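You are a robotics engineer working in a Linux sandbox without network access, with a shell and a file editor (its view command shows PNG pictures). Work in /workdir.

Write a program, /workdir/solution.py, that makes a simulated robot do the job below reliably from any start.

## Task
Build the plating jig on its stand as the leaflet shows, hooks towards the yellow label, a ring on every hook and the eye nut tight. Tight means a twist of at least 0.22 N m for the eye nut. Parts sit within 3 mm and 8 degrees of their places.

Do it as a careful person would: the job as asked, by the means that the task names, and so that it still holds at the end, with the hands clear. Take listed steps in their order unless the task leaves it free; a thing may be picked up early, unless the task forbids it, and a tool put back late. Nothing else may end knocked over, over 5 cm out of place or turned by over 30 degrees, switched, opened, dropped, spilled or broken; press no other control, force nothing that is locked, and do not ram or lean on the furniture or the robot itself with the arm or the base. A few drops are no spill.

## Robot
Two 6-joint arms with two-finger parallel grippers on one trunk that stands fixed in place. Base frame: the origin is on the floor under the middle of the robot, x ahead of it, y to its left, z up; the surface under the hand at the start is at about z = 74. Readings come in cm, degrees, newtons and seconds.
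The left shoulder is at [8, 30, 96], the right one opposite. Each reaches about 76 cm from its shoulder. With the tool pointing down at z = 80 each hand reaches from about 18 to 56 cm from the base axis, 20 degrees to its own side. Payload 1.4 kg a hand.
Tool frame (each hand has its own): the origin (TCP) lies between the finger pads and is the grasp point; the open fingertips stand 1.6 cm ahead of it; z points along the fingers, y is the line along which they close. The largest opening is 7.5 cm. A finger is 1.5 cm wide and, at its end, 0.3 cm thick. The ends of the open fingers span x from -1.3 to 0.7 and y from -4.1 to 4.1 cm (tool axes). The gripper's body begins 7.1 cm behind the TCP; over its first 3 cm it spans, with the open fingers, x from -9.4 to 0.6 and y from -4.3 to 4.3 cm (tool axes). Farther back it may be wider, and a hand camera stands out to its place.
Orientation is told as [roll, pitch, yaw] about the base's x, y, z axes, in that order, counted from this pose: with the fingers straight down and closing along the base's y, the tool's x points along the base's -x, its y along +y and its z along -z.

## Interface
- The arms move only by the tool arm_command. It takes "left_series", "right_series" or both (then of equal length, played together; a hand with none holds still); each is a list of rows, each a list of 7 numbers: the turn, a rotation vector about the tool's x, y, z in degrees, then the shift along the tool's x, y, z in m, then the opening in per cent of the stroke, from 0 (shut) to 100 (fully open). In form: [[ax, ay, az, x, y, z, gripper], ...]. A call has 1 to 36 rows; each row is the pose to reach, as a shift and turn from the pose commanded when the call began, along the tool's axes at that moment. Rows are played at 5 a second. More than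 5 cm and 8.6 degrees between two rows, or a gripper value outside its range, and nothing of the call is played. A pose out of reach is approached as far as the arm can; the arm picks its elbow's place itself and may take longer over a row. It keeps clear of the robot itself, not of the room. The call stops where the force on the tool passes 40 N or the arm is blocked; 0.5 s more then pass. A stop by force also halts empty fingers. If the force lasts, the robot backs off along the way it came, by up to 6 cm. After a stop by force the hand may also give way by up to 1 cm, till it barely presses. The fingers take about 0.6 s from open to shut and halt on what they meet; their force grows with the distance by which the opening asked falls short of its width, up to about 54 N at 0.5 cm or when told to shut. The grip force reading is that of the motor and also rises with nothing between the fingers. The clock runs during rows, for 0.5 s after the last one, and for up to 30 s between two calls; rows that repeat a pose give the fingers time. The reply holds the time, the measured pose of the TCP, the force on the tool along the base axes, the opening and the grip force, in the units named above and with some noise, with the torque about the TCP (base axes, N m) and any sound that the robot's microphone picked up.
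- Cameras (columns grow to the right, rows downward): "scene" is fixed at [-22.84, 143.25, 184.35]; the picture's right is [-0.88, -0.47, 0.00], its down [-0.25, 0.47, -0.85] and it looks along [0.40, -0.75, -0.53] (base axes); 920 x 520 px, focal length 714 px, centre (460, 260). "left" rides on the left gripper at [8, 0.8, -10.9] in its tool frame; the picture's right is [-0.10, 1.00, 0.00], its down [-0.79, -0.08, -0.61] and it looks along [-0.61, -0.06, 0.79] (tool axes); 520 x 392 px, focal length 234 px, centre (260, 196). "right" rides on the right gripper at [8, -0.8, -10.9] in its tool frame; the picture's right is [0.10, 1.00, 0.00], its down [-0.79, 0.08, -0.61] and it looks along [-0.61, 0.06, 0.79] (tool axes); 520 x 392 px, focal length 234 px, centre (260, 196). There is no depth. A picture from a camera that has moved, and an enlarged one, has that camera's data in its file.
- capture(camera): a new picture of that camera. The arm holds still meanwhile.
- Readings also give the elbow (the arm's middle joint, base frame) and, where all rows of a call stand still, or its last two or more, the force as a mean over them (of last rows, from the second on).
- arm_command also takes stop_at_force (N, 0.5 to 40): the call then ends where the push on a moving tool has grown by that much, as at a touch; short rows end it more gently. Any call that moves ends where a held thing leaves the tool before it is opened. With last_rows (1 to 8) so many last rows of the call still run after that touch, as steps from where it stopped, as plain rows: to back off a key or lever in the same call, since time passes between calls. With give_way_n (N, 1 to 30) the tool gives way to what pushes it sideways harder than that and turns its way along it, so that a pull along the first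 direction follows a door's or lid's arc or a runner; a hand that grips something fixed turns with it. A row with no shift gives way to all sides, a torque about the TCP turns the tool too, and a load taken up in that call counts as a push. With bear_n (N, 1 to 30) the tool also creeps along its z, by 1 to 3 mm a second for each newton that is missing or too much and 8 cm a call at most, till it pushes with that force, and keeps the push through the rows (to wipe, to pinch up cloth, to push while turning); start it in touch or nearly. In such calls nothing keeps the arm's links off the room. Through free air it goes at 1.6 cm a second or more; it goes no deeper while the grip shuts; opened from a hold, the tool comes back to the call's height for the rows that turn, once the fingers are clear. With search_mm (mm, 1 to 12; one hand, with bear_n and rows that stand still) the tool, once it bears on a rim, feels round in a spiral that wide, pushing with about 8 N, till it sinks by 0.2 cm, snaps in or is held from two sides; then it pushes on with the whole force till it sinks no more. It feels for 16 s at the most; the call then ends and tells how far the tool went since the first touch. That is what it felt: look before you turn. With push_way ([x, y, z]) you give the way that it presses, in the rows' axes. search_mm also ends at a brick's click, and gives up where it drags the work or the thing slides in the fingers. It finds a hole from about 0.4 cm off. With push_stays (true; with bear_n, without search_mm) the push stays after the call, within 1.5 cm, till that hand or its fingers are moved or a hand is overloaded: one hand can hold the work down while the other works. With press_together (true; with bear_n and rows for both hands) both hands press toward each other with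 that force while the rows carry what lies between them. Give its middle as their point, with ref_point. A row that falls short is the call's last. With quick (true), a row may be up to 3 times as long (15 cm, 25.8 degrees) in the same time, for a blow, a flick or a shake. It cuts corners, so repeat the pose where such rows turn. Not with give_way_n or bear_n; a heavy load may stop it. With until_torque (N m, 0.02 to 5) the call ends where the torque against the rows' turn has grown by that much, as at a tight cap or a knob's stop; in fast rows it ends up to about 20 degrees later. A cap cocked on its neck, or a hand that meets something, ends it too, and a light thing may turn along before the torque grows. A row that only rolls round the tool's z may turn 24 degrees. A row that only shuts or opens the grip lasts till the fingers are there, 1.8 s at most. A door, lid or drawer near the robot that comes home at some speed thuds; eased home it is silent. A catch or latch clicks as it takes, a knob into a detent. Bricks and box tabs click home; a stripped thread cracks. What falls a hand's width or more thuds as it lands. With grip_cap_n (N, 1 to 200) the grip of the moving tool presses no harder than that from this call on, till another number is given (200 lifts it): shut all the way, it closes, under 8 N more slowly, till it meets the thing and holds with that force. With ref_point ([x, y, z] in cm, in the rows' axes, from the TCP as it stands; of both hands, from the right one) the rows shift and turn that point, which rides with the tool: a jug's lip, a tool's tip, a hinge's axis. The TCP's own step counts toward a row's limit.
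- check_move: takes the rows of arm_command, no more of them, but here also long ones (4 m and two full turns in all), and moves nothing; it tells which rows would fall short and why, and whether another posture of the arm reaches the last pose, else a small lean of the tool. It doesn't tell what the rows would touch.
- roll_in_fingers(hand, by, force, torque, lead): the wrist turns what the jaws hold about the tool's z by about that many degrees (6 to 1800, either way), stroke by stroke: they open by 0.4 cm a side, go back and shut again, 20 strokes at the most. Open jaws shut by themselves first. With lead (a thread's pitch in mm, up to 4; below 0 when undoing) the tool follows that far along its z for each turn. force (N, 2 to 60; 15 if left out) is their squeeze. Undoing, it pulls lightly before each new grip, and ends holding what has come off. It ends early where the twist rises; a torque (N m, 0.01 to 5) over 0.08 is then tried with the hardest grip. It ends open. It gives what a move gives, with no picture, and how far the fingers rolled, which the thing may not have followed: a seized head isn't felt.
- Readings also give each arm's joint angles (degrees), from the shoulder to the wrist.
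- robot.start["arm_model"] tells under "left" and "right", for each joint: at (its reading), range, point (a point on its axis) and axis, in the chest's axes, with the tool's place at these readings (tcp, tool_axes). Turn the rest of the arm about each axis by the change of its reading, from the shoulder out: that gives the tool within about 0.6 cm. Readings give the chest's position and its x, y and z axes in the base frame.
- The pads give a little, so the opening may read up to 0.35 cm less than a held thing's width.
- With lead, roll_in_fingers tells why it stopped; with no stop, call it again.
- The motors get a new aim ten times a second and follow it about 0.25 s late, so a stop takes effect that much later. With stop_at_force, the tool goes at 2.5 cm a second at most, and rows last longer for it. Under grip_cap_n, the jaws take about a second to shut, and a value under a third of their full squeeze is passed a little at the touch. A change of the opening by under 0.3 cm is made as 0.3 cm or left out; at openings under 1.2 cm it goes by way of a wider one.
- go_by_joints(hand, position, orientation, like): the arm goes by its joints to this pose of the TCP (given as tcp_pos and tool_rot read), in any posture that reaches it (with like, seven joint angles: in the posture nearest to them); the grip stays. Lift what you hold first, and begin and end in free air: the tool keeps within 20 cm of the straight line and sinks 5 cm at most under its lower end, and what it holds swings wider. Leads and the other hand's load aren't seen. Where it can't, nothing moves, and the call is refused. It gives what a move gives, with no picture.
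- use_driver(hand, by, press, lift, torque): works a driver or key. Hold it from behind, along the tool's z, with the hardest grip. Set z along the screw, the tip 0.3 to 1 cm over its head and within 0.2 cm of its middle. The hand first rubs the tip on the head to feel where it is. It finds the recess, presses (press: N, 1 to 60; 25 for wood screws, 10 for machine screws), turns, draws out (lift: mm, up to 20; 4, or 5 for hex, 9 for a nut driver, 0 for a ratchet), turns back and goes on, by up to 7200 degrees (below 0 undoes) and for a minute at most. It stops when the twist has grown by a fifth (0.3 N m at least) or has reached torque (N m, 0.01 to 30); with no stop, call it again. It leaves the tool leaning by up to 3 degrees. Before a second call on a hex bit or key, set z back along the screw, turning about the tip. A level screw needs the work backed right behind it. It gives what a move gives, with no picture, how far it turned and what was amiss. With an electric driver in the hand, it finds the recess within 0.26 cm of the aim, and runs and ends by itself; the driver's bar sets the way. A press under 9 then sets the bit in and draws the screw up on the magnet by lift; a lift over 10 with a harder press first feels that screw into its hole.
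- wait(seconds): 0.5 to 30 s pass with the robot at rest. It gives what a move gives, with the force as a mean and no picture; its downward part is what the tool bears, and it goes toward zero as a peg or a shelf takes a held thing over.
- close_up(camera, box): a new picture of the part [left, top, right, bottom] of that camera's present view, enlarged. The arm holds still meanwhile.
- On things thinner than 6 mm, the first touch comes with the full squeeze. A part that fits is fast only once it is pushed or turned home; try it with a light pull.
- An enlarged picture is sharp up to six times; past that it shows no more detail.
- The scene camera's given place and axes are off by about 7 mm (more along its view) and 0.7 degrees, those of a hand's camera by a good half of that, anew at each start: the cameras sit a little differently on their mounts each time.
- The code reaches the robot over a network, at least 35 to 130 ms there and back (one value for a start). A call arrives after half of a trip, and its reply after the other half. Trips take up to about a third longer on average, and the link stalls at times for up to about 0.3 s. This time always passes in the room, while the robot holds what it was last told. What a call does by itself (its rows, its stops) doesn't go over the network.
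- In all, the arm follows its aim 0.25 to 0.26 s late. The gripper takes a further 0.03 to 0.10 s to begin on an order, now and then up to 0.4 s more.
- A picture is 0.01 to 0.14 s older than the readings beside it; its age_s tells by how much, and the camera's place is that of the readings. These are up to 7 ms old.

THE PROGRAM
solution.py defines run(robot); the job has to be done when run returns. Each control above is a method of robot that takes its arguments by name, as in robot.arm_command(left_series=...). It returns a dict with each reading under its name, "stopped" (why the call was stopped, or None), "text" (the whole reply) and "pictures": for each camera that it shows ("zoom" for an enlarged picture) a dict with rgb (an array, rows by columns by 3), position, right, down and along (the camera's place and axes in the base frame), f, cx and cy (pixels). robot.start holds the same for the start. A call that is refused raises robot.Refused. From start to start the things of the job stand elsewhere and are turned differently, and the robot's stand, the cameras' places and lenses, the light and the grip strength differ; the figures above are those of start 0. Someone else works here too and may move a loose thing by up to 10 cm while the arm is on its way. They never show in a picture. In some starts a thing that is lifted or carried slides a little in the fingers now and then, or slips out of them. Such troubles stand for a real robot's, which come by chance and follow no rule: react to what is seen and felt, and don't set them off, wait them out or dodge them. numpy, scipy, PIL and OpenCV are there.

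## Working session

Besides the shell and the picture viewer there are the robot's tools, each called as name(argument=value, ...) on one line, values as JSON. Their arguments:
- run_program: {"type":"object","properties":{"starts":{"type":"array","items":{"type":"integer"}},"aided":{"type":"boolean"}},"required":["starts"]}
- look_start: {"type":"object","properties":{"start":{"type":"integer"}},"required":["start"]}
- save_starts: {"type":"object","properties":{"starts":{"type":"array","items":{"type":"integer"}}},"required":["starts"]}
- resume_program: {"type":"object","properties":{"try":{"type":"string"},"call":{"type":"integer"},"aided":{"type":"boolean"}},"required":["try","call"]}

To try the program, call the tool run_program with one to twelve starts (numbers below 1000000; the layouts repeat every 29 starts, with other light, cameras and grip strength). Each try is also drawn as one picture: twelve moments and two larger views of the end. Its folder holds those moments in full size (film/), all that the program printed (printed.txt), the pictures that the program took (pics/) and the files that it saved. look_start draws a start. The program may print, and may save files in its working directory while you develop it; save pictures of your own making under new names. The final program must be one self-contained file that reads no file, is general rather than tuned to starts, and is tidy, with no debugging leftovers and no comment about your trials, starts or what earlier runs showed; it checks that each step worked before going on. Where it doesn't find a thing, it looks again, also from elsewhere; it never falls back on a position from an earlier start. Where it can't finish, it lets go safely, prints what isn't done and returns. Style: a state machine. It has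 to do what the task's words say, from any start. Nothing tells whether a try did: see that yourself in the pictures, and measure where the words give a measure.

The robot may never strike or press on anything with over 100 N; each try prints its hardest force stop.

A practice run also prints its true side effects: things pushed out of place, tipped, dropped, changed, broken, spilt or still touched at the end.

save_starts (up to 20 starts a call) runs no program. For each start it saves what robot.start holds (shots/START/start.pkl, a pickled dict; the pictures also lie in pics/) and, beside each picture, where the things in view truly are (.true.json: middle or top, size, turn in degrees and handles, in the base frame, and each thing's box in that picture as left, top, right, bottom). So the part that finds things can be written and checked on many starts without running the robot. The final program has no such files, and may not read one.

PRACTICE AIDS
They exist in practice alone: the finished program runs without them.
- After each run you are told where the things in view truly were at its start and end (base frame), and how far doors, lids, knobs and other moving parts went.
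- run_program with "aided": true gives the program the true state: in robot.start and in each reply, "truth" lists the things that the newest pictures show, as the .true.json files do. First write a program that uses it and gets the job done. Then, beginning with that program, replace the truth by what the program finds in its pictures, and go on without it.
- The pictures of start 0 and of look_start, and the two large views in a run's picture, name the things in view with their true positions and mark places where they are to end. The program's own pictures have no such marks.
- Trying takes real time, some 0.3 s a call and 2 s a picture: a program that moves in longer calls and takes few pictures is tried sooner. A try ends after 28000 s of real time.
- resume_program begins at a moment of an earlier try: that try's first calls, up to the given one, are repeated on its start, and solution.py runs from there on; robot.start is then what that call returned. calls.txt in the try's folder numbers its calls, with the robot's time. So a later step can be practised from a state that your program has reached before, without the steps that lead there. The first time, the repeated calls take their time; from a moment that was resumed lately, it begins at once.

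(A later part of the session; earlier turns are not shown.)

```bash
cd /workdir/runs/020_start88; grep -n "!!\|plan\|== search\|STOPP\|>>" log.txt | cut -c1-150; awk '/\[2[1-9][0-9]s/' log.txt | cut -c1-150
```

```text
102:[164s c97]   plan left tube [43.22 18.72 77.01] z [ 0.44 -0.72 -0.53] cost 0.00 w 2.8 to [54.02 18.1  78.61]
140:[212s c123]   plan left bar [36.53 51.17 73.97] z [ 0.77  0.03 -0.64] cost 0.20 w 2.8 to [54.09 18.23 81.62]
175:[254s c148] STOPPED stopped in row 6 (left hand): the force on the tool passed its limit at 40 N (the readings are from after the stop); the comma
177:[255s c149] STOPPED stopped in row 3 (left hand): the force on the tool passed its limit at 40 N (the readings are from after the stop); the comma
182:[266s c152] !! thread: the bar does not go down the post
184:[269s c153] STOPPED stopped in row 12 (left hand): the held thing left the tool; the commanded pose is now the measured one
185:[269s c153] !! backing out: the bar slipped out
187:[269s c153] == search cpu 76
188:[271s c155] STOPPED stopped in row 4 (left hand): the force on the tool passed its limit at 51 N (the readings are from after the stop); the comma
190:[271s c155] !! going to look: the arm was stopped: stopped in row 4 (left hand): the force on the tool passed its limit at 51 N (the readings are 
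191:[274s c157] STOPPED stopped in row 5 (left hand): the force on the tool passed its limit at 54 N (the readings are from after the stop); the comma
193:[274s c157] !! going to look: the arm was stopped: stopped in row 5 (left hand): the force on the tool passed its limit at 54 N (the readings are 
198:[277s c160]   plan right large ring [40.88 -4.62 77.34] z [ 0.15  0.07 -0.99] cost 0.49 w 0.49 to [51.68  6.06 80.48]
208:[293s c167] !! grasp: the fingers did not get round the large ring
213:[297s c169]   plan right large ring [40.83 -4.44 77.36] z [ 0.12  0.07 -0.99] cost 0.49 w 0.49 to [51.7   6.13 80.48]
218:[304s c172] STOPPED stopped in row 5 (left hand): the held thing left the tool; the commanded pose is now the measured one
256:[338s c195]   plan left large ring [45.44 -4.18 77.36] z [ 0.45 -0.08 -0.89] cost 0.49 w 0.49 to [50.97 30.18 80.61]
267:[360s c203] !! grasp: the fingers did not get round the large ring
272:[366s c205]   plan left large ring [45.17 -4.13 77.33] z [ 0.27 -0.26 -0.93] cost 0.49 w 0.49 to [50.95 30.2  80.62]
305:[411s c227] !! hang: the large ring did not go over its hook
340:[438s c246]   plan left large ring [49.56 -4.   77.34] z [ 0.26 -0.68 -0.68] cost 0.06 w 0.49 to [51.41 22.09 80.33]
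387:[509s c276]   plan right large ring [53.74 -4.02 77.35] z [ 0.2   0.69 -0.7 ] cost 0.06 w 0.49 to [52.38 14.11 80.36]
427:[542s c299]   plan left tube [30.31  8.46 77.  ] z [-0.03 -0.85 -0.53] cost 0.00 w 2.8 to [54.48 18.52 86.31]
472:[595s c330]   plan left bar [44.85 59.2  73.99] z [ 0.01  0.71 -0.71] cost 0.00 w 2.8 to [45.84 58.94 74.  ]
496:[632s c346]   plan left bar [45.8  59.27 74.02] z [ 0.19  0.71 -0.68] cost 0.20 w 2.8 to [54.48 18.42 89.3 ]
548:[698s c382]   plan right triangle ring [ 45.43 -11.77  76.65] z [ 0.51 -0.5  -0.69] cost 0.58 w 0.42 to [52.01  6.44 87.72]
588:[734s c405]   plan left triangle ring [ 41.   -11.88  76.63] z [-0.24 -0.83 -0.5 ] cost 0.36 w 0.42 to [51.95 30.32 87.88]
633:[800s c434]   plan left triangle ring [ 49.45 -11.89  76.65] z [ 0.25 -0.83 -0.5 ] cost 0.36 w 0.42 to [51.91 22.33 87.95]
645:[834s c444] !! grasp: the triangle ring is not between the fingers
650:[839s c446]   plan left triangle ring [ 49.45 -11.9   76.66] z [ 0.26 -0.83 -0.5 ] cost 0.36 w 0.42 to [51.92 22.33 87.95]
693:[886s c473]   plan left triangle ring [52.39 22.25 87.9 ] z [ 0.48 -0.72 -0.5 ] cost 0.06 w 0.42 to [52.05 22.24 87.88]
697:[890s c475] !! reach: the triangle ring is not as it was seen
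700:[890s c475]   plan right triangle ring [ 53.73 -11.94  76.66] z [-0.04  0.87 -0.5 ] cost 0.30 w 0.42 to [51.92 14.24 87.87]
740:[928s c499]   plan left triangle ring [51.76 14.36 87.87] z [ 0.76 -0.45 -0.48] cost 0.86 w 0.42 to [51.67 14.35 87.84]
768:[967s c516]   plan left tube [31.   -3.84 77.01] z [-0.15 -0.83 -0.53] cost 0.00 w 2.8 to [54.39 18.22 93.88]
808:[1025s c544]   plan left bar [66.01 47.25 74.01] z [ 0.5   0.5  -0.71] cost 0.00 w 2.8 to [63.16 48.7  74.  ]
818:[1047s c551] !! grasp: the fingers did not get round the bar
823:[1051s c553]   plan left bar [65.81 47.15 74.02] z [ 0.5   0.5  -0.71] cost 0.00 w 2.8 to [58.15 53.07 74.  ]
847:[1080s c569]   plan left bar [58.27 53.99 74.01] z [ 0.69 -0.24 -0.68] cost 0.20 w 2.8 to [54.43 18.02 96.86]
885:[1133s c595]   plan right small ring [ 53.51 -19.95  76.67] z [ 0.35 -0.01 -0.94] cost 0.36 w 0.42 to [51.88  6.22 95.99]
925:[1169s c618]   plan right small ring [ 49.31 -19.91  76.69] z [ 0.14  0.34 -0.93] cost 0.40 w 0.42 to [51.98 14.09 96.03]
949:[1202s c634] !! hang: a pose is out of reach
951:[1202s c634] !! backing out: a pose is out of reach
958:[1211s c638]   plan left small ring [38.33 11.63 87.08] z [ 0.24 -0.82 -0.52] cost 0.40 w 0.42 to [51.96 22.1  96.01]
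1005:[1267s c667]   plan right small ring [ 45.36 -19.91  76.78] z [ 0.05  0.34 -0.94] cost 0.40 w 0.42 to [51.98 14.01 96.16]
1047:[1318s c693]   plan left small ring [ 40.42 -19.9   76.63] z [ 0.32 -0.65 -0.69] cost 0.49 w 0.42 to [51.75 29.94 95.97]
1057:[1340s c700] !! grasp: the fingers did not get round the small ring
1062:[1344s c702]   plan left small ring [ 40.49 -19.91  76.64] z [ 0.29 -0.64 -0.71] cost 0.49 w 0.42 to [51.74 29.93 95.97]
1072:[1355s c709] !! grasp: the fingers did not get round the small ring
1077:[1359s c711]   plan left small ring [ 40.51 -19.91  76.65] z [ 0.29 -0.64 -0.71] cost 0.49 w 0.42 to [51.73 29.93 95.97]
1095:[1387s c724]   plan right small ring [38.31  5.75 99.35] z [ 0.16  0.99 -0.04] cost 0.36 w 0.42 to [51.73 29.93 95.97]
1113:[1414s c736]   plan left small ring [ 44.5    3.36 101.02] z [ 0.09 -0.74 -0.67] cost 0.66 w 0.42 to [51.73 29.93 95.97]
1160:[1469s c765]   plan left washer [ 34.26 -20.43  74.25] z [ 0.5  -0.45 -0.74] cost 0.42 w 2.8 to [54.3  17.94 98.75]
1171:[1494s c774] !! grasp: the fingers did not get round the washer
1176:[1498s c776]   plan left washer [ 34.12 -20.56  74.24] z [ 0.51 -0.43 -0.74] cost 0.42 w 2.8 to [54.3  17.94 98.75]
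1215:[1541s c803]   plan left nut [46.35 33.7  74.  ] z [ 0.79 -0.16 -0.59] cost 0.00 w 0.7 to [54.24 17.98 99.65]
1277:[1627s c846]   >> left hand out of reach, approached as far as the arm can: row 1 (row 1: the arm can't take that pose from this posture; short b
1284:[1644s c851] STOPPED stopped in row 27 (left hand): the torque grew by the amount asked; the commanded pose is now the measured one
1313:[1703s c873] STOPPED stopped in row 26 (left hand): the torque grew by the amount asked; the commanded pose is now the measured one
[212s c122]   mv l 8 at [50.31 18.28 82.96] miss [ 0.14 -0.   -0.04] 0.2 F [3.4, -0.1, -0.9] w 4.06
[212s c122] == check cpu 73
[212s c123]   p75 l f683 tube ok q0.95 n145 s5 [ 0.45 -0.    0.38 -0.   -0.61  0.14]
[212s c123] == choose cpu 73
[212s c123]   plan left bar [36.53 51.17 73.97] z [ 0.77  0.03 -0.64] cost 0.20 w 2.8 to [54.09 18.23 81.62]
[212s c123] == reach cpu 73
[216s c124]   mv l 15 at [31.6  51.09 78.57] miss [0.   0.09 0.02] 0.4 F [0.6, 0.3, 2.6] w 4.74
[216s c125]   p76 l f234 bar ok q0.90 n110 s1 [ 0.19 -0.09  0.04  0.3  -0.02  0.03]
[216s c125] == grasp cpu 74
[218s c126]   mv l 5 at [33.4  50.9  76.71] miss [-0.03 -0.02  0.01] 0.2 F [-2.4, -0.2, 1.5] w 4.74
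[218s c127]   p77 l f234 bar ok q0.86 n95 s1 [-0.03 -0.08  0.01  0.07  0.08 -0.16]
[220s c128]   mv l 5 at [34.73 51.1  75.98] miss [0.18 0.18 0.25] 0.6 F [-4.0, -2.3, 3.2] w 4.74
[222s c129]   mv l 9 at [34.59 50.95 75.77] miss [0.05 0.02 0.05] 0.3 F [-1.8, -1.9, 1.7] w 4.74
[224s c130]   grip (0, 4) 2.75 53.4
[226s c131]   mv l 7 at [34.49 50.91 78.61] miss [-0.11 -0.09 -0.17] 0.4 F [-0.5, 0.4, -4.2] w 2.75
[226s c132]   p78 l f234 bar ok q0.82 n108 s5 [ 0.02 -0.04  0.11 -0.47  2.43 -0.76]
[226s c132] == bring cpu 74
[233s c133]   mv l 26 at [ 51.96  18.36 103.33] miss [-0.16  0.11 -0.33] 0.7 F [-0.6, 0.7, -0.7] w 2.75
[233s c133] == thread cpu 74
[233s c134]   p79 l f745 stand ok q0.70 n67 s1 [ 0.08  0.09  0.08  0.22 -0.08 -0.13]
[233s c134]   p79 l f745 bar ok q0.60 n280 s10 [0.05 0.   0.01 0.23 3.11 0.34]
[233s c135]   p80 r f1168 stand ok q0.98 n64 s0 [ 0.01 -0.01 -0.01 -0.02 -0.03 -0.15]
[233s c135]   p80 r f1168 bar ok q0.62 n342 s1 [ 0.28 -0.04 -0.06 -0.12 -4.45  1.92]
[236s c136]   mv l 5 at [ 52.04  18.16 102.71] miss [ 0.16 -0.11  0.26] 0.5 F [-1.0, -0.7, 0.5] w 2.75
[238s c137]   mv l 9 at [ 51.99  18.16 102.44] miss [ 0.12 -0.11  0.01] 0.3 F [4.0, -2.5, -0.6] w 2.75
[238s c138]   p81 l f745 stand ok q0.82 n68 s3 [ 0.25 -0.15  0.17 -0.25 -0.23 -0.23]
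[238s c138]   p81 l f745 bar ok q0.69 n280 s2 [-0.06 -0.01 -0.06  0.05  0.66 -0.56]
[238s c139]   p82 r f1159 stand ok q0.98 n52 s4 [-0.2   0.19  0.05  0.14  0.13  0.09]
[238s c139]   p82 r f1159 bar ok q0.64 n320 s3 [ 0.08 -0.07  0.01 -0.05 -0.24 -0.05]
[240s c140]   mv l 3 at [ 51.92  18.37 102.53] miss [0.03 0.13 0.  ] 0.4 F [4.9, -1.1, 0.4] w 2.75
[240s c141]   p83 l f750 stand ok q0.88 n66 s1 [ 0.13  0.    0.09 -0.06 -0.13 -0.16]
[240s c141]   p83 l f750 bar ok q0.66 n277 s2 [-0.01  0.   -0.01  0.06  0.15 -0.03]
[240s c142]   p84 r f1168 stand ok q0.97 n59 s1 [ 0.01  0.05  0.    0.03  0.02 -0.04]
[240s c142]   p84 r f1168 bar ok q0.50 n340 s2 [-0.08 -0.37  0.19 -0.5  -3.33 -0.17]
[244s c143]   mv l 9 at [ 51.97  18.24 100.83] miss [-0.13 -0.06 -0.05] 0.2 F [-5.6, 0.9, -4.3] w 2.75
[246s c144]   mv l 9 at [51.95 18.31 98.55] miss [-0.12  0.02  0.08] 0.5 F [-1.0, -0.7, 0.8] w 2.75
[248s c145]   mv l 4 at [51.95 18.3  97.16] miss [-0.11  0.   -0.03] 0.3 F [0.0, 0.5, 0.5] w 2.75
[250s c146]   mv l 7 at [51.97 18.28 92.63] miss [-0.05 -0.02  0.08] 0.2 F [-0.2, 0.6, 0.4] w 2.75
[252s c147]   mv l 7 at [51.99 18.31 87.94] miss [0.01 0.   0.07] 0.3 F [0.1, 1.3, 0.6] w 2.75
[254s c148] STOPPED stopped in row 6 (left hand): the force on the tool passed its limit at 40 N (the readings are from after the stop); the commanded
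[254s c148]   mv l 8 at [51.93 18.34 86.05] miss [-0.01  0.02  2.84] 0.3 F [-1.8, 0.3, -1.7] w 2.75
[255s c149] STOPPED stopped in row 3 (left hand): the force on the tool passed its limit at 40 N (the readings are from after the stop); the commanded
[255s c149]   mv l 15 at [51.98 18.37 84.27] miss [0.04 0.05 1.06] 0.4 F [0.8, 0.0, -2.0] w 2.75
[258s c150]   mv l 15 at [51.97 18.29 84.05] miss [ 0.04 -0.03  0.84] 0.4 F [1.6, -1.9, -3.3] w 2.75
[262s c151]   mv l 15 at [51.93 18.29 83.91] miss [-0.   -0.03  0.7 ] 0.4 F [3.8, -2.8, -1.6] w 2.75
[266s c152]   mv l 15 at [51.84 18.29 83.69] miss [-0.09 -0.03  0.48] 0.4 F [-0.4, -1.1, 1.8] w 2.75
[266s c152] !! thread: the bar does not go down the post
[266s c152] == recover cpu 76
[269s c153] STOPPED stopped in row 12 (left hand): the held thing left the tool; the commanded pose is now the measured one
[269s c153] !! backing out: the bar slipped out
[269s c153] == choose cpu 76
[269s c153] == search cpu 76
[271s c155] STOPPED stopped in row 4 (left hand): the force on the tool passed its limit at 51 N (the readings are from after the stop); the commanded
[271s c155]   mv l 4 at [50.78 17.98 86.83] miss [ 4.39 -1.06 -2.88] 5.9 F [1.6, -0.2, -2.9] w 0.38
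[271s c155] !! going to look: the arm was stopped: stopped in row 4 (left hand): the force on the tool passed its limit at 51 N (the readings are from
[274s c157] STOPPED stopped in row 5 (left hand): the force on the tool passed its limit at 54 N (the readings are from after the stop); the commanded
[274s c157]   mv l 16 at [50.66 18.19 86.89] miss [ 31.77 -19.54 -17.29] 43.6 F [0.4, 0.8, -1.2] w 0.38
[274s c157] !! going to look: the arm was stopped: stopped in row 5 (left hand): the force on the tool passed its limit at 54 N (the readings are from
[277s c159]   mv l 8 at [47.63 19.28 88.43] miss [ 1.59  0.11 -4.41] 1.9 F [18.5, -1.7, -22.3] w 0.35
[277s c160]   p85 l f312 stand ok q0.68 n139 s8 [-0.15 -0.08  0.04 -0.18  0.1   0.81]
[277s c160]   p85 l f312 bar ok q0.87 n149 s9 [ 0.05 -0.04  0.26 -0.44 -0.03  2.15]
[277s c160] == choose cpu 77
[277s c160]   plan right large ring [40.88 -4.62 77.34] z [ 0.15  0.07 -0.99] cost 0.49 w 0.49 to [51.68  6.06 80.48]
[277s c160] == reach cpu 80
[284s c161]   mv r 11 at [40.41 -7.39 84.6 ] miss [ 0.11 -0.74  0.23] 0.8 F [0.9, -0.2, 2.0] w 2.53
[284s c162]   p86 r f838 large ring ok q0.82 n115 s3 [-0.19  0.32  0.14  0.11  1.23 -0.82]
[284s c162] == grasp cpu 81
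[286s c163]   mv r 5 at [40.77 -6.92 81.55] miss [ 0.15 -0.65  0.15] 0.9 F [-3.5, -4.5, 1.4] w 2.53
[286s c164]   p87 r f727 large ring ok q0.74 n113 s1 [-0.03  0.05  0.13 -0.24  0.07  0.12]
[288s c165]   mv r 5 at [40.96 -6.68 80.09] miss [ 0.14 -0.54  0.17] 0.8 F [-3.2, -3.5, 0.5] w 2.53
[290s c166]   mv r 9 at [41.1  -6.93 79.98] miss [ 0.28 -0.78  0.08] 1.0 F [-0.5, 0.2, 1.8] w 2.53
[293s c167]   mv r 9 at [41.09 -6.83 79.9 ] miss [ 0.27 -0.68 -0.  ] 0.6 F [-0.2, 0.6, 1.4] w 2.53
[293s c167] !! grasp: the fingers did not get round the large ring
[293s c167] == recover cpu 81
[294s c168]   grip (2.49, 3) 2.53 0.1
[297s c169]   mv r 8 at [40.34 -7.48 84.66] miss [-0.16  0.03  0.19] 0.3 F [3.4, 3.4, -1.7] w 2.53
[297s c169] == choose cpu 81
[297s c169]   plan right large ring [40.83 -4.44 77.36] z [ 0.12  0.07 -0.99] cost 0.49 w 0.49 to [51.7   6.13 80.48]
[297s c169] == reach cpu 85
```

```bash
cd /workdir/runs; for r in 020_start100 020_start107 020_start88 019_start0 019_start20 019_start23; do echo "#### $r"; awk '/plan/{k=$5} /== thread/{on=(k=="bar")} /== choose/{on=0} on' $r/log.txt | grep -v "stand ok" | awk '/== thread/{print;next} {a[n++]=$0} /== check/{getline x; for(i=0;i<n;i++) if(a[i]~/ bar / || i>n-7) print a[i]; print x; n=0}' | cut -c1-130 | head -75; done
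```

```text
#### 020_start100
[124s c75] == thread cpu 29
[129s c77]   p40 l f721 bar ok q0.61 n271 s10 [ 0.08 -0.    0.01  0.19  2.78  0.4 ]
[129s c78]   p41 r f1159 bar ok q0.55 n331 s2 [ 0.45 -0.39 -0.04 -1.05 -2.88  0.29]
[132s c80]   p42 l f745 bar ok q0.66 n285 s5 [-0.06  0.05 -0.05  0.99  0.66  0.14]
[132s c81]   p43 r f1168 bar ok q0.82 n381 s2 [-0.13 -0.36  0.05 -0.1  -0.99  1.02]
[152s c88]   mv l 7 at [52.1   4.23 87.92] miss [-0.08  0.14 -0.01] 0.6 F [0.5, -0.6, 0.8] w 2.77
[154s c89]   mv l 7 at [52.05  4.14 83.43] miss [-0.11  0.04  0.16] 0.3 F [-0.8, 0.2, 0.2] w 2.77
[154s c89] == release cpu 30
[155s c90]   grip (4.1, 3) 4.06 0.0
[157s c91]   mv l 7 at [48.87  4.23 85.93] miss [-0.03  0.08  0.02] 0.3 F [2.8, -2.9, -2.3] w 4.06
[157s c91] == check cpu 30
[157s c92]   p44 l f278 bar ok q0.78 n138 s1 [ 0.19  0.04  0.08 -0.21  0.49 -0.84]
[603s c316] == thread cpu 90
[605s c318]   p129 l f741 bar ok q0.59 n280 s11 [-0.08 -0.   -0.01  0.1   3.96  0.07]
[605s c319]   p130 r f1168 bar ok q0.66 n355 s1 [ 0.2  -0.3  -0.07 -0.13 -4.04  0.88]
[608s c321]   p131 l f736 bar ok q0.62 n279 s1 [ 0.13  0.01 -0.04  0.22 -0.42  0.06]
[608s c322]   p132 r f1168 bar ok q0.82 n367 s5 [ 0.03 -0.04 -0.06  0.03  0.08  0.05]
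[610s c324]   p133 l f741 bar ok q0.59 n269 s1 [-0.07  0.   -0.04  0.01  6.53  0.46]
[610s c325]   p134 r f1159 bar ok q0.85 n364 s1 [-0.06 -0.29  0.03 -0.15 -6.01 -0.74]
[620s c329]   mv l 6 at [51.94  3.8  94.82] miss [-0.02 -0.08  0.13] 0.2 F [1.0, -0.4, -0.3] w 2.77
[622s c330]   mv l 6 at [52.06  3.79 91.12] miss [ 0.13 -0.08  0.11] 0.5 F [0.7, -0.4, 0.7] w 2.77
[622s c330] == release cpu 92
[624s c331]   grip (4.1, 3) 4.06 0.0
[626s c332]   mv l 7 at [49.03  3.76 93.82] miss [-0.04 -0.04  0.04] 0.1 F [2.7, -1.8, 0.3] w 4.06
[626s c332] == check cpu 92
[626s c333]   p135 l f277 bar ok q0.92 n145 s2 [ 0.21 -0.08  0.11 -0.22 -0.22 -0.95]
[1045s c564] == thread cpu 158
[1049s c566]   p249 l f745 bar ok q0.65 n283 s4 [-0.11 -0.    0.02  0.07  2.54 -0.05]
[1049s c567]   p250 r f1159 bar ok q0.65 n342 s11 [ 0.12 -0.13 -0.06 -0.08 -0.88  0.48]
[1053s c569]   p251 l f733 bar ok q0.67 n283 s0 [-0.01 -0.    0.   -0.    0.11 -0.  ]
[1053s c570]   p252 r f1168 bar ok q0.79 n353 s9 [ 0.02 -0.15  0.03  0.03 -0.55 -0.08]
[1056s c571]   mv l 9 at [ 51.75   3.55 101.06] miss [ 0.06 -0.01  0.03] 0.2 F [5.3, -4.2, 0.4] w 2.77
[1058s c572]   mv l 5 at [51.71  3.55 98.63] miss [ 0.03 -0.   -0.  ] 0.2 F [1.0, -0.6, -1.1] w 2.77
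[1058s c572] == release cpu 159
[1059s c573]   grip (4.1, 3) 4.06 0.1
[1061s c574]   mv l 7 at [ 48.57   3.57 101.1 ] miss [ 0.02 -0.01 -0.04] 0.2 F [3.9, -3.3, 2.0] w 4.06
[1061s c574] == check cpu 159
[1061s c575]   p253 l f277 bar ok q0.84 n155 s0 [-0.04 -0.02  0.04 -0.28  0.61 -1.06]
#### 020_start107
[109s c72] == thread cpu 14
[113s c74]   p39 l f757 bar ok q0.63 n275 s8 [-0.02  0.01  0.01  0.2   3.93  0.04]
[113s c75]   p40 r f1159 bar ok q0.57 n311 s2 [ 0.23 -0.35  0.02  0.44 -5.47  2.77]
[116s c77]   p41 l f759 bar ok q0.62 n277 s5 [-0.02 -0.04 -0.13 -0.26  1.32 -0.8 ]
[116s c78]   p42 r f1159 bar ok q0.78 n339 s10 [-0.02 -0.17 -0.02  0.08  0.08  0.3 ]
[118s c80]   p43 l f769 bar ok q0.65 n273 s1 [-0.01  0.   -0.01  0.05  0.16 -0.04]
[118s c81]   p44 r f1159 bar ok q0.79 n341 s6 [ 0.09 -0.06 -0.05  0.07 -0.08  0.1 ]
[130s c86]   mv l 7 at [57.24 14.06 87.74] miss [-0.    0.01 -0.1 ] 0.1 F [0.2, 0.1, -0.2] w 2.76
[132s c87]   mv l 7 at [57.23 14.1  83.23] miss [0.   0.04 0.05] 0.2 F [0.5, -0.6, 0.4] w 2.76
[132s c87] == release cpu 16
[134s c88]   grip (4.1, 3) 4.16 0.0
[136s c89]   mv l 8 at [54.06 14.12 85.74] miss [-0.05 -0.05 -0.01] 0.1 F [3.7, -0.8, -1.3] w 4.16
[136s c89] == check cpu 16
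[136s c90]   p45 l f289 bar ok q0.88 n146 s2 [ 0.26  0.01  0.12  0.03 -0.41 -1.44]
[419s c246] == thread cpu 50
[421s c248]   p111 l f750 bar ok q0.60 n299 s6 [-0.09  0.03  0.02  0.07  3.58  0.03]
[421s c249]   p112 r f1168 bar ok q0.81 n350 s2 [-0.11 -0.42 -0.04 -0.04 -2.52  0.04]
[424s c251]   p113 l f745 bar ok q0.68 n290 s0 [ 0.06 -0.03 -0.03 -0.14  0.03 -0.18]
[424s c252]   p114 r f1159 bar ok q0.81 n366 s1 [ 0.03 -0.08  0.    0.06  0.02 -0.03]
[426s c254]   p115 l f745 bar ok q0.70 n292 s1 [-0.01 -0.   -0.01  0.05  0.12 -0.07]
[426s c255]   p116 r f1159 bar ok q0.84 n364 s2 [-0.03 -0.02 -0.01 -0.12  0.03  0.08]
[436s c259]   mv l 6 at [57.61 14.14 94.71] miss [-0.07 -0.05 -0.07] 0.1 F [-0.5, 1.4, 0.2] w 2.76
[438s c260]   mv l 6 at [57.61 14.16 91.17] miss [-0.05 -0.02  0.06] 0.2 F [0.3, 1.0, 0.7] w 2.76
[438s c260] == release cpu 52
[439s c261]   grip (4.1, 3) 4.16 0.0
[441s c262]   mv l 8 at [54.5 14.1 93.6] miss [ 0.01 -0.04 -0.08] 0.2 F [4.5, -0.9, -0.4] w 4.16
[441s c262] == check cpu 52
[441s c263]   p117 l f284 bar ok q0.92 n144 s2 [ 0.21  0.01  0.11  0.13 -0.62 -0.37]
#### 020_start88
[233s c133] == thread cpu 74
[660s c358] == thread cpu 125
[233s c134]   p79 l f745 bar ok q0.60 n280 s10 [0.05 0.   0.01 0.23 3.11 0.34]
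[233s c135]   p80 r f1168 bar ok q0.62 n342 s1 [ 0.28 -0.04 -0.06 -0.12 -4.45  1.92]
[238s c138]   p81 l f745 bar ok q0.69 n280 s2 [-0.06 -0.01 -0.06  0.05  0.66 -0.56]
[238s c139]   p82 r f1159 bar ok q0.64 n320 s3 [ 0.08 -0.07  0.01 -0.05 -0.24 -0.05]
[240s c141]   p83 l f750 bar ok q0.66 n277 s2 [-0.01  0.   -0.01  0.06  0.15 -0.03]
[240s c142]   p84 r f1168 bar ok q0.50 n340 s2 [-0.08 -0.37  0.19 -0.5  -3.33 -0.17]
[266s c152] !! thread: the bar does not go down the post
[269s c153] !! backing out: the bar slipped out
[664s c360]   p158 l f736 bar ok q0.57 n268 s10 [0.03 0.   0.01 0.07 3.24 0.45]
[664s c361]   p159 r f1159 bar NO q0.50 n331 s1 [ 0.18 -0.23 -0.03  0.48 -1.55  1.67]
[673s c365]   p160 l f727 bar ok q0.58 n289 s1 [ 0.04 -0.01 -0.01  0.03 -0.29  0.13]
[673s c366]   p161 r f1168 bar ok q0.84 n322 s1 [ 0.34 -0.19  0.01  0.08 -4.33  0.84]
[679s c369]   p162 l f750 bar ok q0.58 n270 s0 [ 0.01  0.02 -0.08 -0.12  0.11 -0.05]
[679s c370]   p163 r f1168 bar ok q0.85 n342 s14 [ 0.06  0.02 -0.11  0.12  0.03 -0.06]
[684s c373]   p164 l f751 bar ok q0.54 n275 s0 [-0.01 -0.   -0.   -0.03  0.07 -0.09]
[684s c374]   p165 r f1159 bar ok q0.86 n335 s2 [ 0.04 -0.02 -0.03 -0.08  0.05  0.08]
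[693s c378]   mv l 6 at [52.25 18.43 94.21] miss [ 0.05 -0.03 -0.42] 0.1 F [-0.4, 1.3, 0.5] w 2.75
[694s c379]   mv l 6 at [52.35 18.42 91.  ] miss [ 0.18 -0.04  0.05] 0.2 F [-3.0, 0.0, 5.5] w 2.75
[694s c379] == release cpu 127
[696s c380]   grip (4.1, 3) 4.06 0.1
[698s c381]   mv l 7 at [49.53 18.84 93.01] miss [ 0.19  0.37 -0.64] 1.3 F [4.3, -0.7, 0.4] w 4.06
[698s c381] == check cpu 127
[698s c382]   p166 l f276 bar ok q0.86 n144 s1 [ 0.14  0.01  0.15  0.23 -0.02  0.73]
[1107s c581] == thread cpu 176
[1112s c583]   p237 l f779 bar ok q0.60 n267 s9 [-0.13 -0.01  0.01 -0.06  4.54  0.  ]
[1112s c584]   p238 r f1168 bar NO q0.42 n332 s0 [-0.13 -0.   -0.05 -0.69 -1.47 -1.72]
[1121s c588]   p239 l f751 bar ok q0.59 n271 s0 [-0.03  0.    0.    0.03  0.1   0.12]
[1121s c589]   p240 r f1168 bar NO q0.45 n338 s1 [-0.14 -0.03  0.06  0.87 -3.13  2.25]
[1126s c591]   mv l 5 at [52.08 18.2  99.62] miss [ 0.18 -0.09  1.26] 1.4 F [-6.7, -1.2, 9.3] w 2.75
[1130s c592]   mv l 15 at [52.   18.38 98.37] miss [0.11 0.12 0.02] 0.5 F [-2.0, -1.3, 3.3] w 2.75
[1130s c592] == release cpu 177
[1131s c593]   grip (4.1, 3) 4.16 0.0
[1133s c594]   mv l 7 at [ 49.01  18.46 100.44] miss [ 0.18  0.07 -0.38] 0.9 F [3.7, -0.8, 1.0] w 4.16
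[1133s c594] == check cpu 177
[1133s c595]   p241 l f283 bar ok q0.90 n144 s2 [ 0.2  -0.04  0.04  0.   -0.02  0.04]
#### 019_start0
[113s c68] == thread cpu 7
[113s c69]   p32 l f736 bar ok q0.78 n161 s1 [ 0.    0.01 -0.03  0.31 -1.    0.03]
[118s c71]   p33 r f1168 bar ok q0.82 n148 s2 [-0.09 -0.06  0.03 -0.13 -0.16  0.95]
[120s c73]   p34 l f732 bar ok q0.74 n163 s1 [-0.01 -0.01  0.   -0.06  0.07 -0.12]
[120s c74]   p35 r f1159 bar ok q0.89 n143 s2 [ 0.05 -0.05 -0.03  0.03 -0.09 -0.09]
[138s c81]   mv l 8 at [58.34  8.22 84.14] miss [ 0.16 -0.07  1.04] 0.6 F [-4.0, -0.4, 3.4] w 2.74
[142s c82]   mv l 15 at [58.32  8.29 83.37] miss [0.15 0.   0.27] 0.5 F [0.6, -1.8, 2.3] w 2.74
[142s c82] == release cpu 7
[143s c83]   grip (3.8, 3) 3.74 0.0
[145s c84]   mv l 7 at [55.19  8.3  85.87] miss [-0.05 -0.02 -0.05] 0.1 F [4.1, -1.5, -1.3] w 3.74
[145s c84] == check cpu 7
[145s c85]   p36 l f234 bar ok q0.75 n126 s1 [ 0.03  0.    0.17 -0.23  0.2  -1.43]
[375s c207] == thread cpu 30
[375s c208]   p81 l f736 bar ok q0.90 n176 s3 [-0.04  0.    0.02  0.2   2.35  0.06]
[380s c210]   p82 r f1168 bar ok q0.54 n130 s5 [ 0.02 -0.01 -0.02 -0.55  0.06 -1.23]
[386s c213]   p83 l f710 bar ok q0.90 n172 s1 [ 0.01  0.   -0.    0.05  0.25  0.04]
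[386s c214]   p84 r f1159 bar ok q0.77 n126 s3 [-0.06 -0.05 -0.02  0.18  0.02 -0.25]
[395s c218]   mv l 6 at [58.41  8.04 94.52] miss [ 0.05 -0.05 -0.06] 0.3 F [0.9, -0.3, 1.2] w 2.74
[398s c219]   mv l 7 at [58.41  8.06 91.08] miss [ 0.06 -0.03  0.18] 0.1 F [-1.0, -0.7, 0.5] w 2.74
[398s c219] == release cpu 31
[399s c220]   grip (3.8, 3) 3.85 0.1
[401s c221]   mv l 8 at [55.31  7.96 93.44] miss [ 0.14 -0.15  0.01] 0.3 F [4.6, -1.7, 0.0] w 3.85
[401s c221] == check cpu 31
[401s c222]   p85 l f234 bar ok q0.83 n127 s1 [0.1  0.05 0.09 0.14 0.55 0.09]
[654s c348] == thread cpu 56
[654s c349]   p131 l f736 bar ok q0.73 n165 s2 [ 0.05 -0.02  0.04 -0.25 -2.45 -0.13]
[656s c351]   p132 r f1159 bar ok q0.87 n113 s3 [ 0.   -0.1   0.03  0.02 -0.15 -1.18]
[658s c353]   p133 l f750 bar ok q0.70 n160 s0 [-0.   -0.   -0.   -0.02 -0.18  0.06]
[658s c354]   p134 r f1168 bar ok q0.86 n122 s1 [-0.01 -0.01  0.02 -0.12 -0.04  0.08]
[664s c356]   mv l 7 at [58.44  8.17 98.87] miss [-0.05  0.02  0.25] 0.6 F [7.0, -3.9, 0.4] w 2.77
[664s c356] == release cpu 56
[666s c357]   >> left hand out of reach, approached as far as the arm can: row 1 (row 1: the arm can't take that pose from this po
[666s c357]   grip (3.8, 3) 3.77 0.0
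[668s c358]   mv l 7 at [ 55.71   8.14 101.65] miss [ 0.08 -0.09 -0.09] 5.1 F [4.0, -2.5, 1.8] w 3.77
[668s c358] == check cpu 56
[668s c359]   p135 l f281 bar ok q0.91 n158 s0 [ 0.04  0.03  0.03  0.24 -0.21  0.44]
#### 019_start20
[133s c110] == thread cpu 13
[133s c111]   p70 l f763 bar ok q0.85 n158 s7 [-0.12 -0.    0.01  0.15  3.57  0.28]
[135s c113]   p71 r f1159 bar ok q0.92 n136 s2 [ 0.4  -0.42  0.23 -1.54 -8.1   0.68]
[138s c115]   p72 l f776 bar ok q0.66 n169 s10 [ 0.27  0.06 -0.21  1.25  1.86 -0.1 ]
[138s c116]   p73 r f1168 bar ok q0.81 n142 s12 [-0.21 -0.02 -0.04 -0.07  0.19 -0.31]
[140s c118]   p74 l f779 bar ok q0.53 n163 s4 [ 0.12  0.01 -0.04  0.07  0.61  0.11]
[140s c119]   p75 r f1159 bar ok q0.83 n136 s2 [ 0.05 -0.01 -0.03 -0.11 -0.12 -0.13]
[152s c124]   mv l 7 at [57.22 14.05 87.87] miss [ 0.02 -0.04  0.11] 0.3 F [1.0, 1.1, 0.9] w 2.75
[154s c125]   mv l 7 at [57.22 14.04 83.34] miss [ 0.04 -0.05  0.24] 0.5 F [0.9, 0.6, 0.8] w 2.75
[154s c125] == release cpu 14
[156s c126]   grip (3.8, 3) 3.86 0.1
[158s c127]   mv l 8 at [54.04 13.99 85.82] miss [-0.06 -0.02 -0.03] 0.3 F [3.8, -0.7, -1.7] w 3.86
[158s c127] == check cpu 14
[158s c128]   p76 l f297 bar ok q0.89 n152 s2 [ 0.25  0.01  0.24 -0.01  0.52  0.33]
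[423s c265] == thread cpu 38
[423s c266]   p125 l f770 bar ok q0.95 n168 s1 [0.06 0.01 0.02 0.11 0.87 0.24]
[425s c268]   p126 r f1168 bar ok q0.68 n117 s15 [-0.32 -0.09  0.09 -0.93 -0.05 -1.79]
[427s c270]   p127 l f774 bar ok q0.78 n165 s2 [ 0.04  0.   -0.01  0.06  0.31  0.15]
[427s c271]   p128 r f1168 bar ok q0.81 n122 s12 [ 0.11 -0.12  0.06 -0.23 -0.17  0.5 ]
[429s c273]   p129 l f783 bar ok q0.79 n163 s1 [ 0.02  0.   -0.    0.02  0.24  0.07]
[429s c274]   p130 r f1168 bar ok q0.83 n124 s2 [-0.06 -0.07  0.04 -0.01 -0.02  0.12]
[450s c281]   mv l 15 at [57.34 13.49 94.1 ] miss [ 0.04 -0.03 -0.25] 0.1 F [-0.4, -0.2, -0.1] w 2.75
[452s c282]   mv l 6 at [57.34 13.53 90.93] miss [0.05 0.01 0.24] 0.8 F [0.9, -1.1, 1.1] w 2.75
[452s c282] == release cpu 39
[454s c283]   grip (3.8, 3) 3.75 0.1
[456s c284]   mv l 7 at [54.1  13.5  93.36] miss [-0.08 -0.02 -0.02] 0.2 F [4.6, -1.3, -0.8] w 3.75
[456s c284] == check cpu 39
[456s c285]   p131 l f294 bar ok q0.85 n151 s2 [ 0.17  0.05  0.25 -0.02  0.42  0.17]
#### 019_start23
[106s c65] == thread cpu 8
[106s c66]   p30 l f727 bar ok q0.79 n166 s2 [-0.03  0.01  0.03  0.13  1.49  0.19]
[107s c68]   p31 r f1168 bar ok q0.76 n131 s2 [ 0.17 -0.1  -0.01  0.22 -0.14  0.08]
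[110s c70]   p32 l f732 bar ok q0.79 n164 s0 [-0.01 -0.    0.    0.   -0.01  0.1 ]
[110s c71]   p33 r f1159 bar ok q0.82 n128 s1 [ 0.04 -0.05  0.    0.09 -0.14 -0.16]
[121s c76]   mv l 7 at [52.05  9.75 87.65] miss [ 0.04 -0.09  0.03] 0.2 F [0.2, 0.5, 1.3] w 2.75
[123s c77]   mv l 7 at [52.05  9.75 83.17] miss [ 0.04 -0.09  0.21] 0.4 F [1.6, 0.8, 0.9] w 2.75
[123s c77] == release cpu 9
[124s c78]   grip (3.8, 3) 3.85 0.0
[127s c79]   mv l 7 at [48.94  9.75 85.5 ] miss [ 0.08  0.02 -0.09] 0.3 F [3.8, -1.4, -1.5] w 3.85
[127s c79] == check cpu 9
[127s c80]   p34 l f275 bar ok q0.84 n139 s2 [ 0.31 -0.04  0.18  0.03  0.09 -0.03]
[331s c190] == thread cpu 30
[331s c191]   p75 l f757 bar ok q0.69 n163 s1 [-0.02 -0.01  0.04 -0.01  0.7   0.09]
[331s c192]   p76 r f1159 bar ok q0.68 n116 s14 [ 0.26  0.06 -0.18 -0.24 -0.29 -1.02]
[333s c194]   p77 l f745 bar ok q0.70 n163 s1 [-0.01  0.    0.01  0.03  0.06  0.1 ]
[333s c195]   p78 r f1168 bar ok q0.79 n122 s3 [ 0.12 -0.01 -0.02 -0.1  -0.15  0.22]
[342s c199]   mv l 6 at [51.73  9.73 94.63] miss [ 0.01 -0.05  0.08] 0.2 F [-0.1, 0.3, 0.2] w 2.75
[344s c200]   mv l 6 at [51.73  9.78 90.93] miss [ 0.02 -0.    0.07] 0.5 F [-1.7, 0.0, 1.9] w 2.75
[344s c200] == release cpu 31
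[345s c201]   grip (3.8, 3) 3.85 0.1
[347s c202]   mv l 7 at [48.84  9.67 93.65] miss [ 0.02 -0.02 -0.04] 0.2 F [3.5, -2.2, -0.1] w 3.85
[347s c202] == check cpu 31
[347s c203]   p79 l f277 bar ok q0.89 n151 s1 [ 0.18  0.    0.17 -0.04 -0.32  1.03]
```

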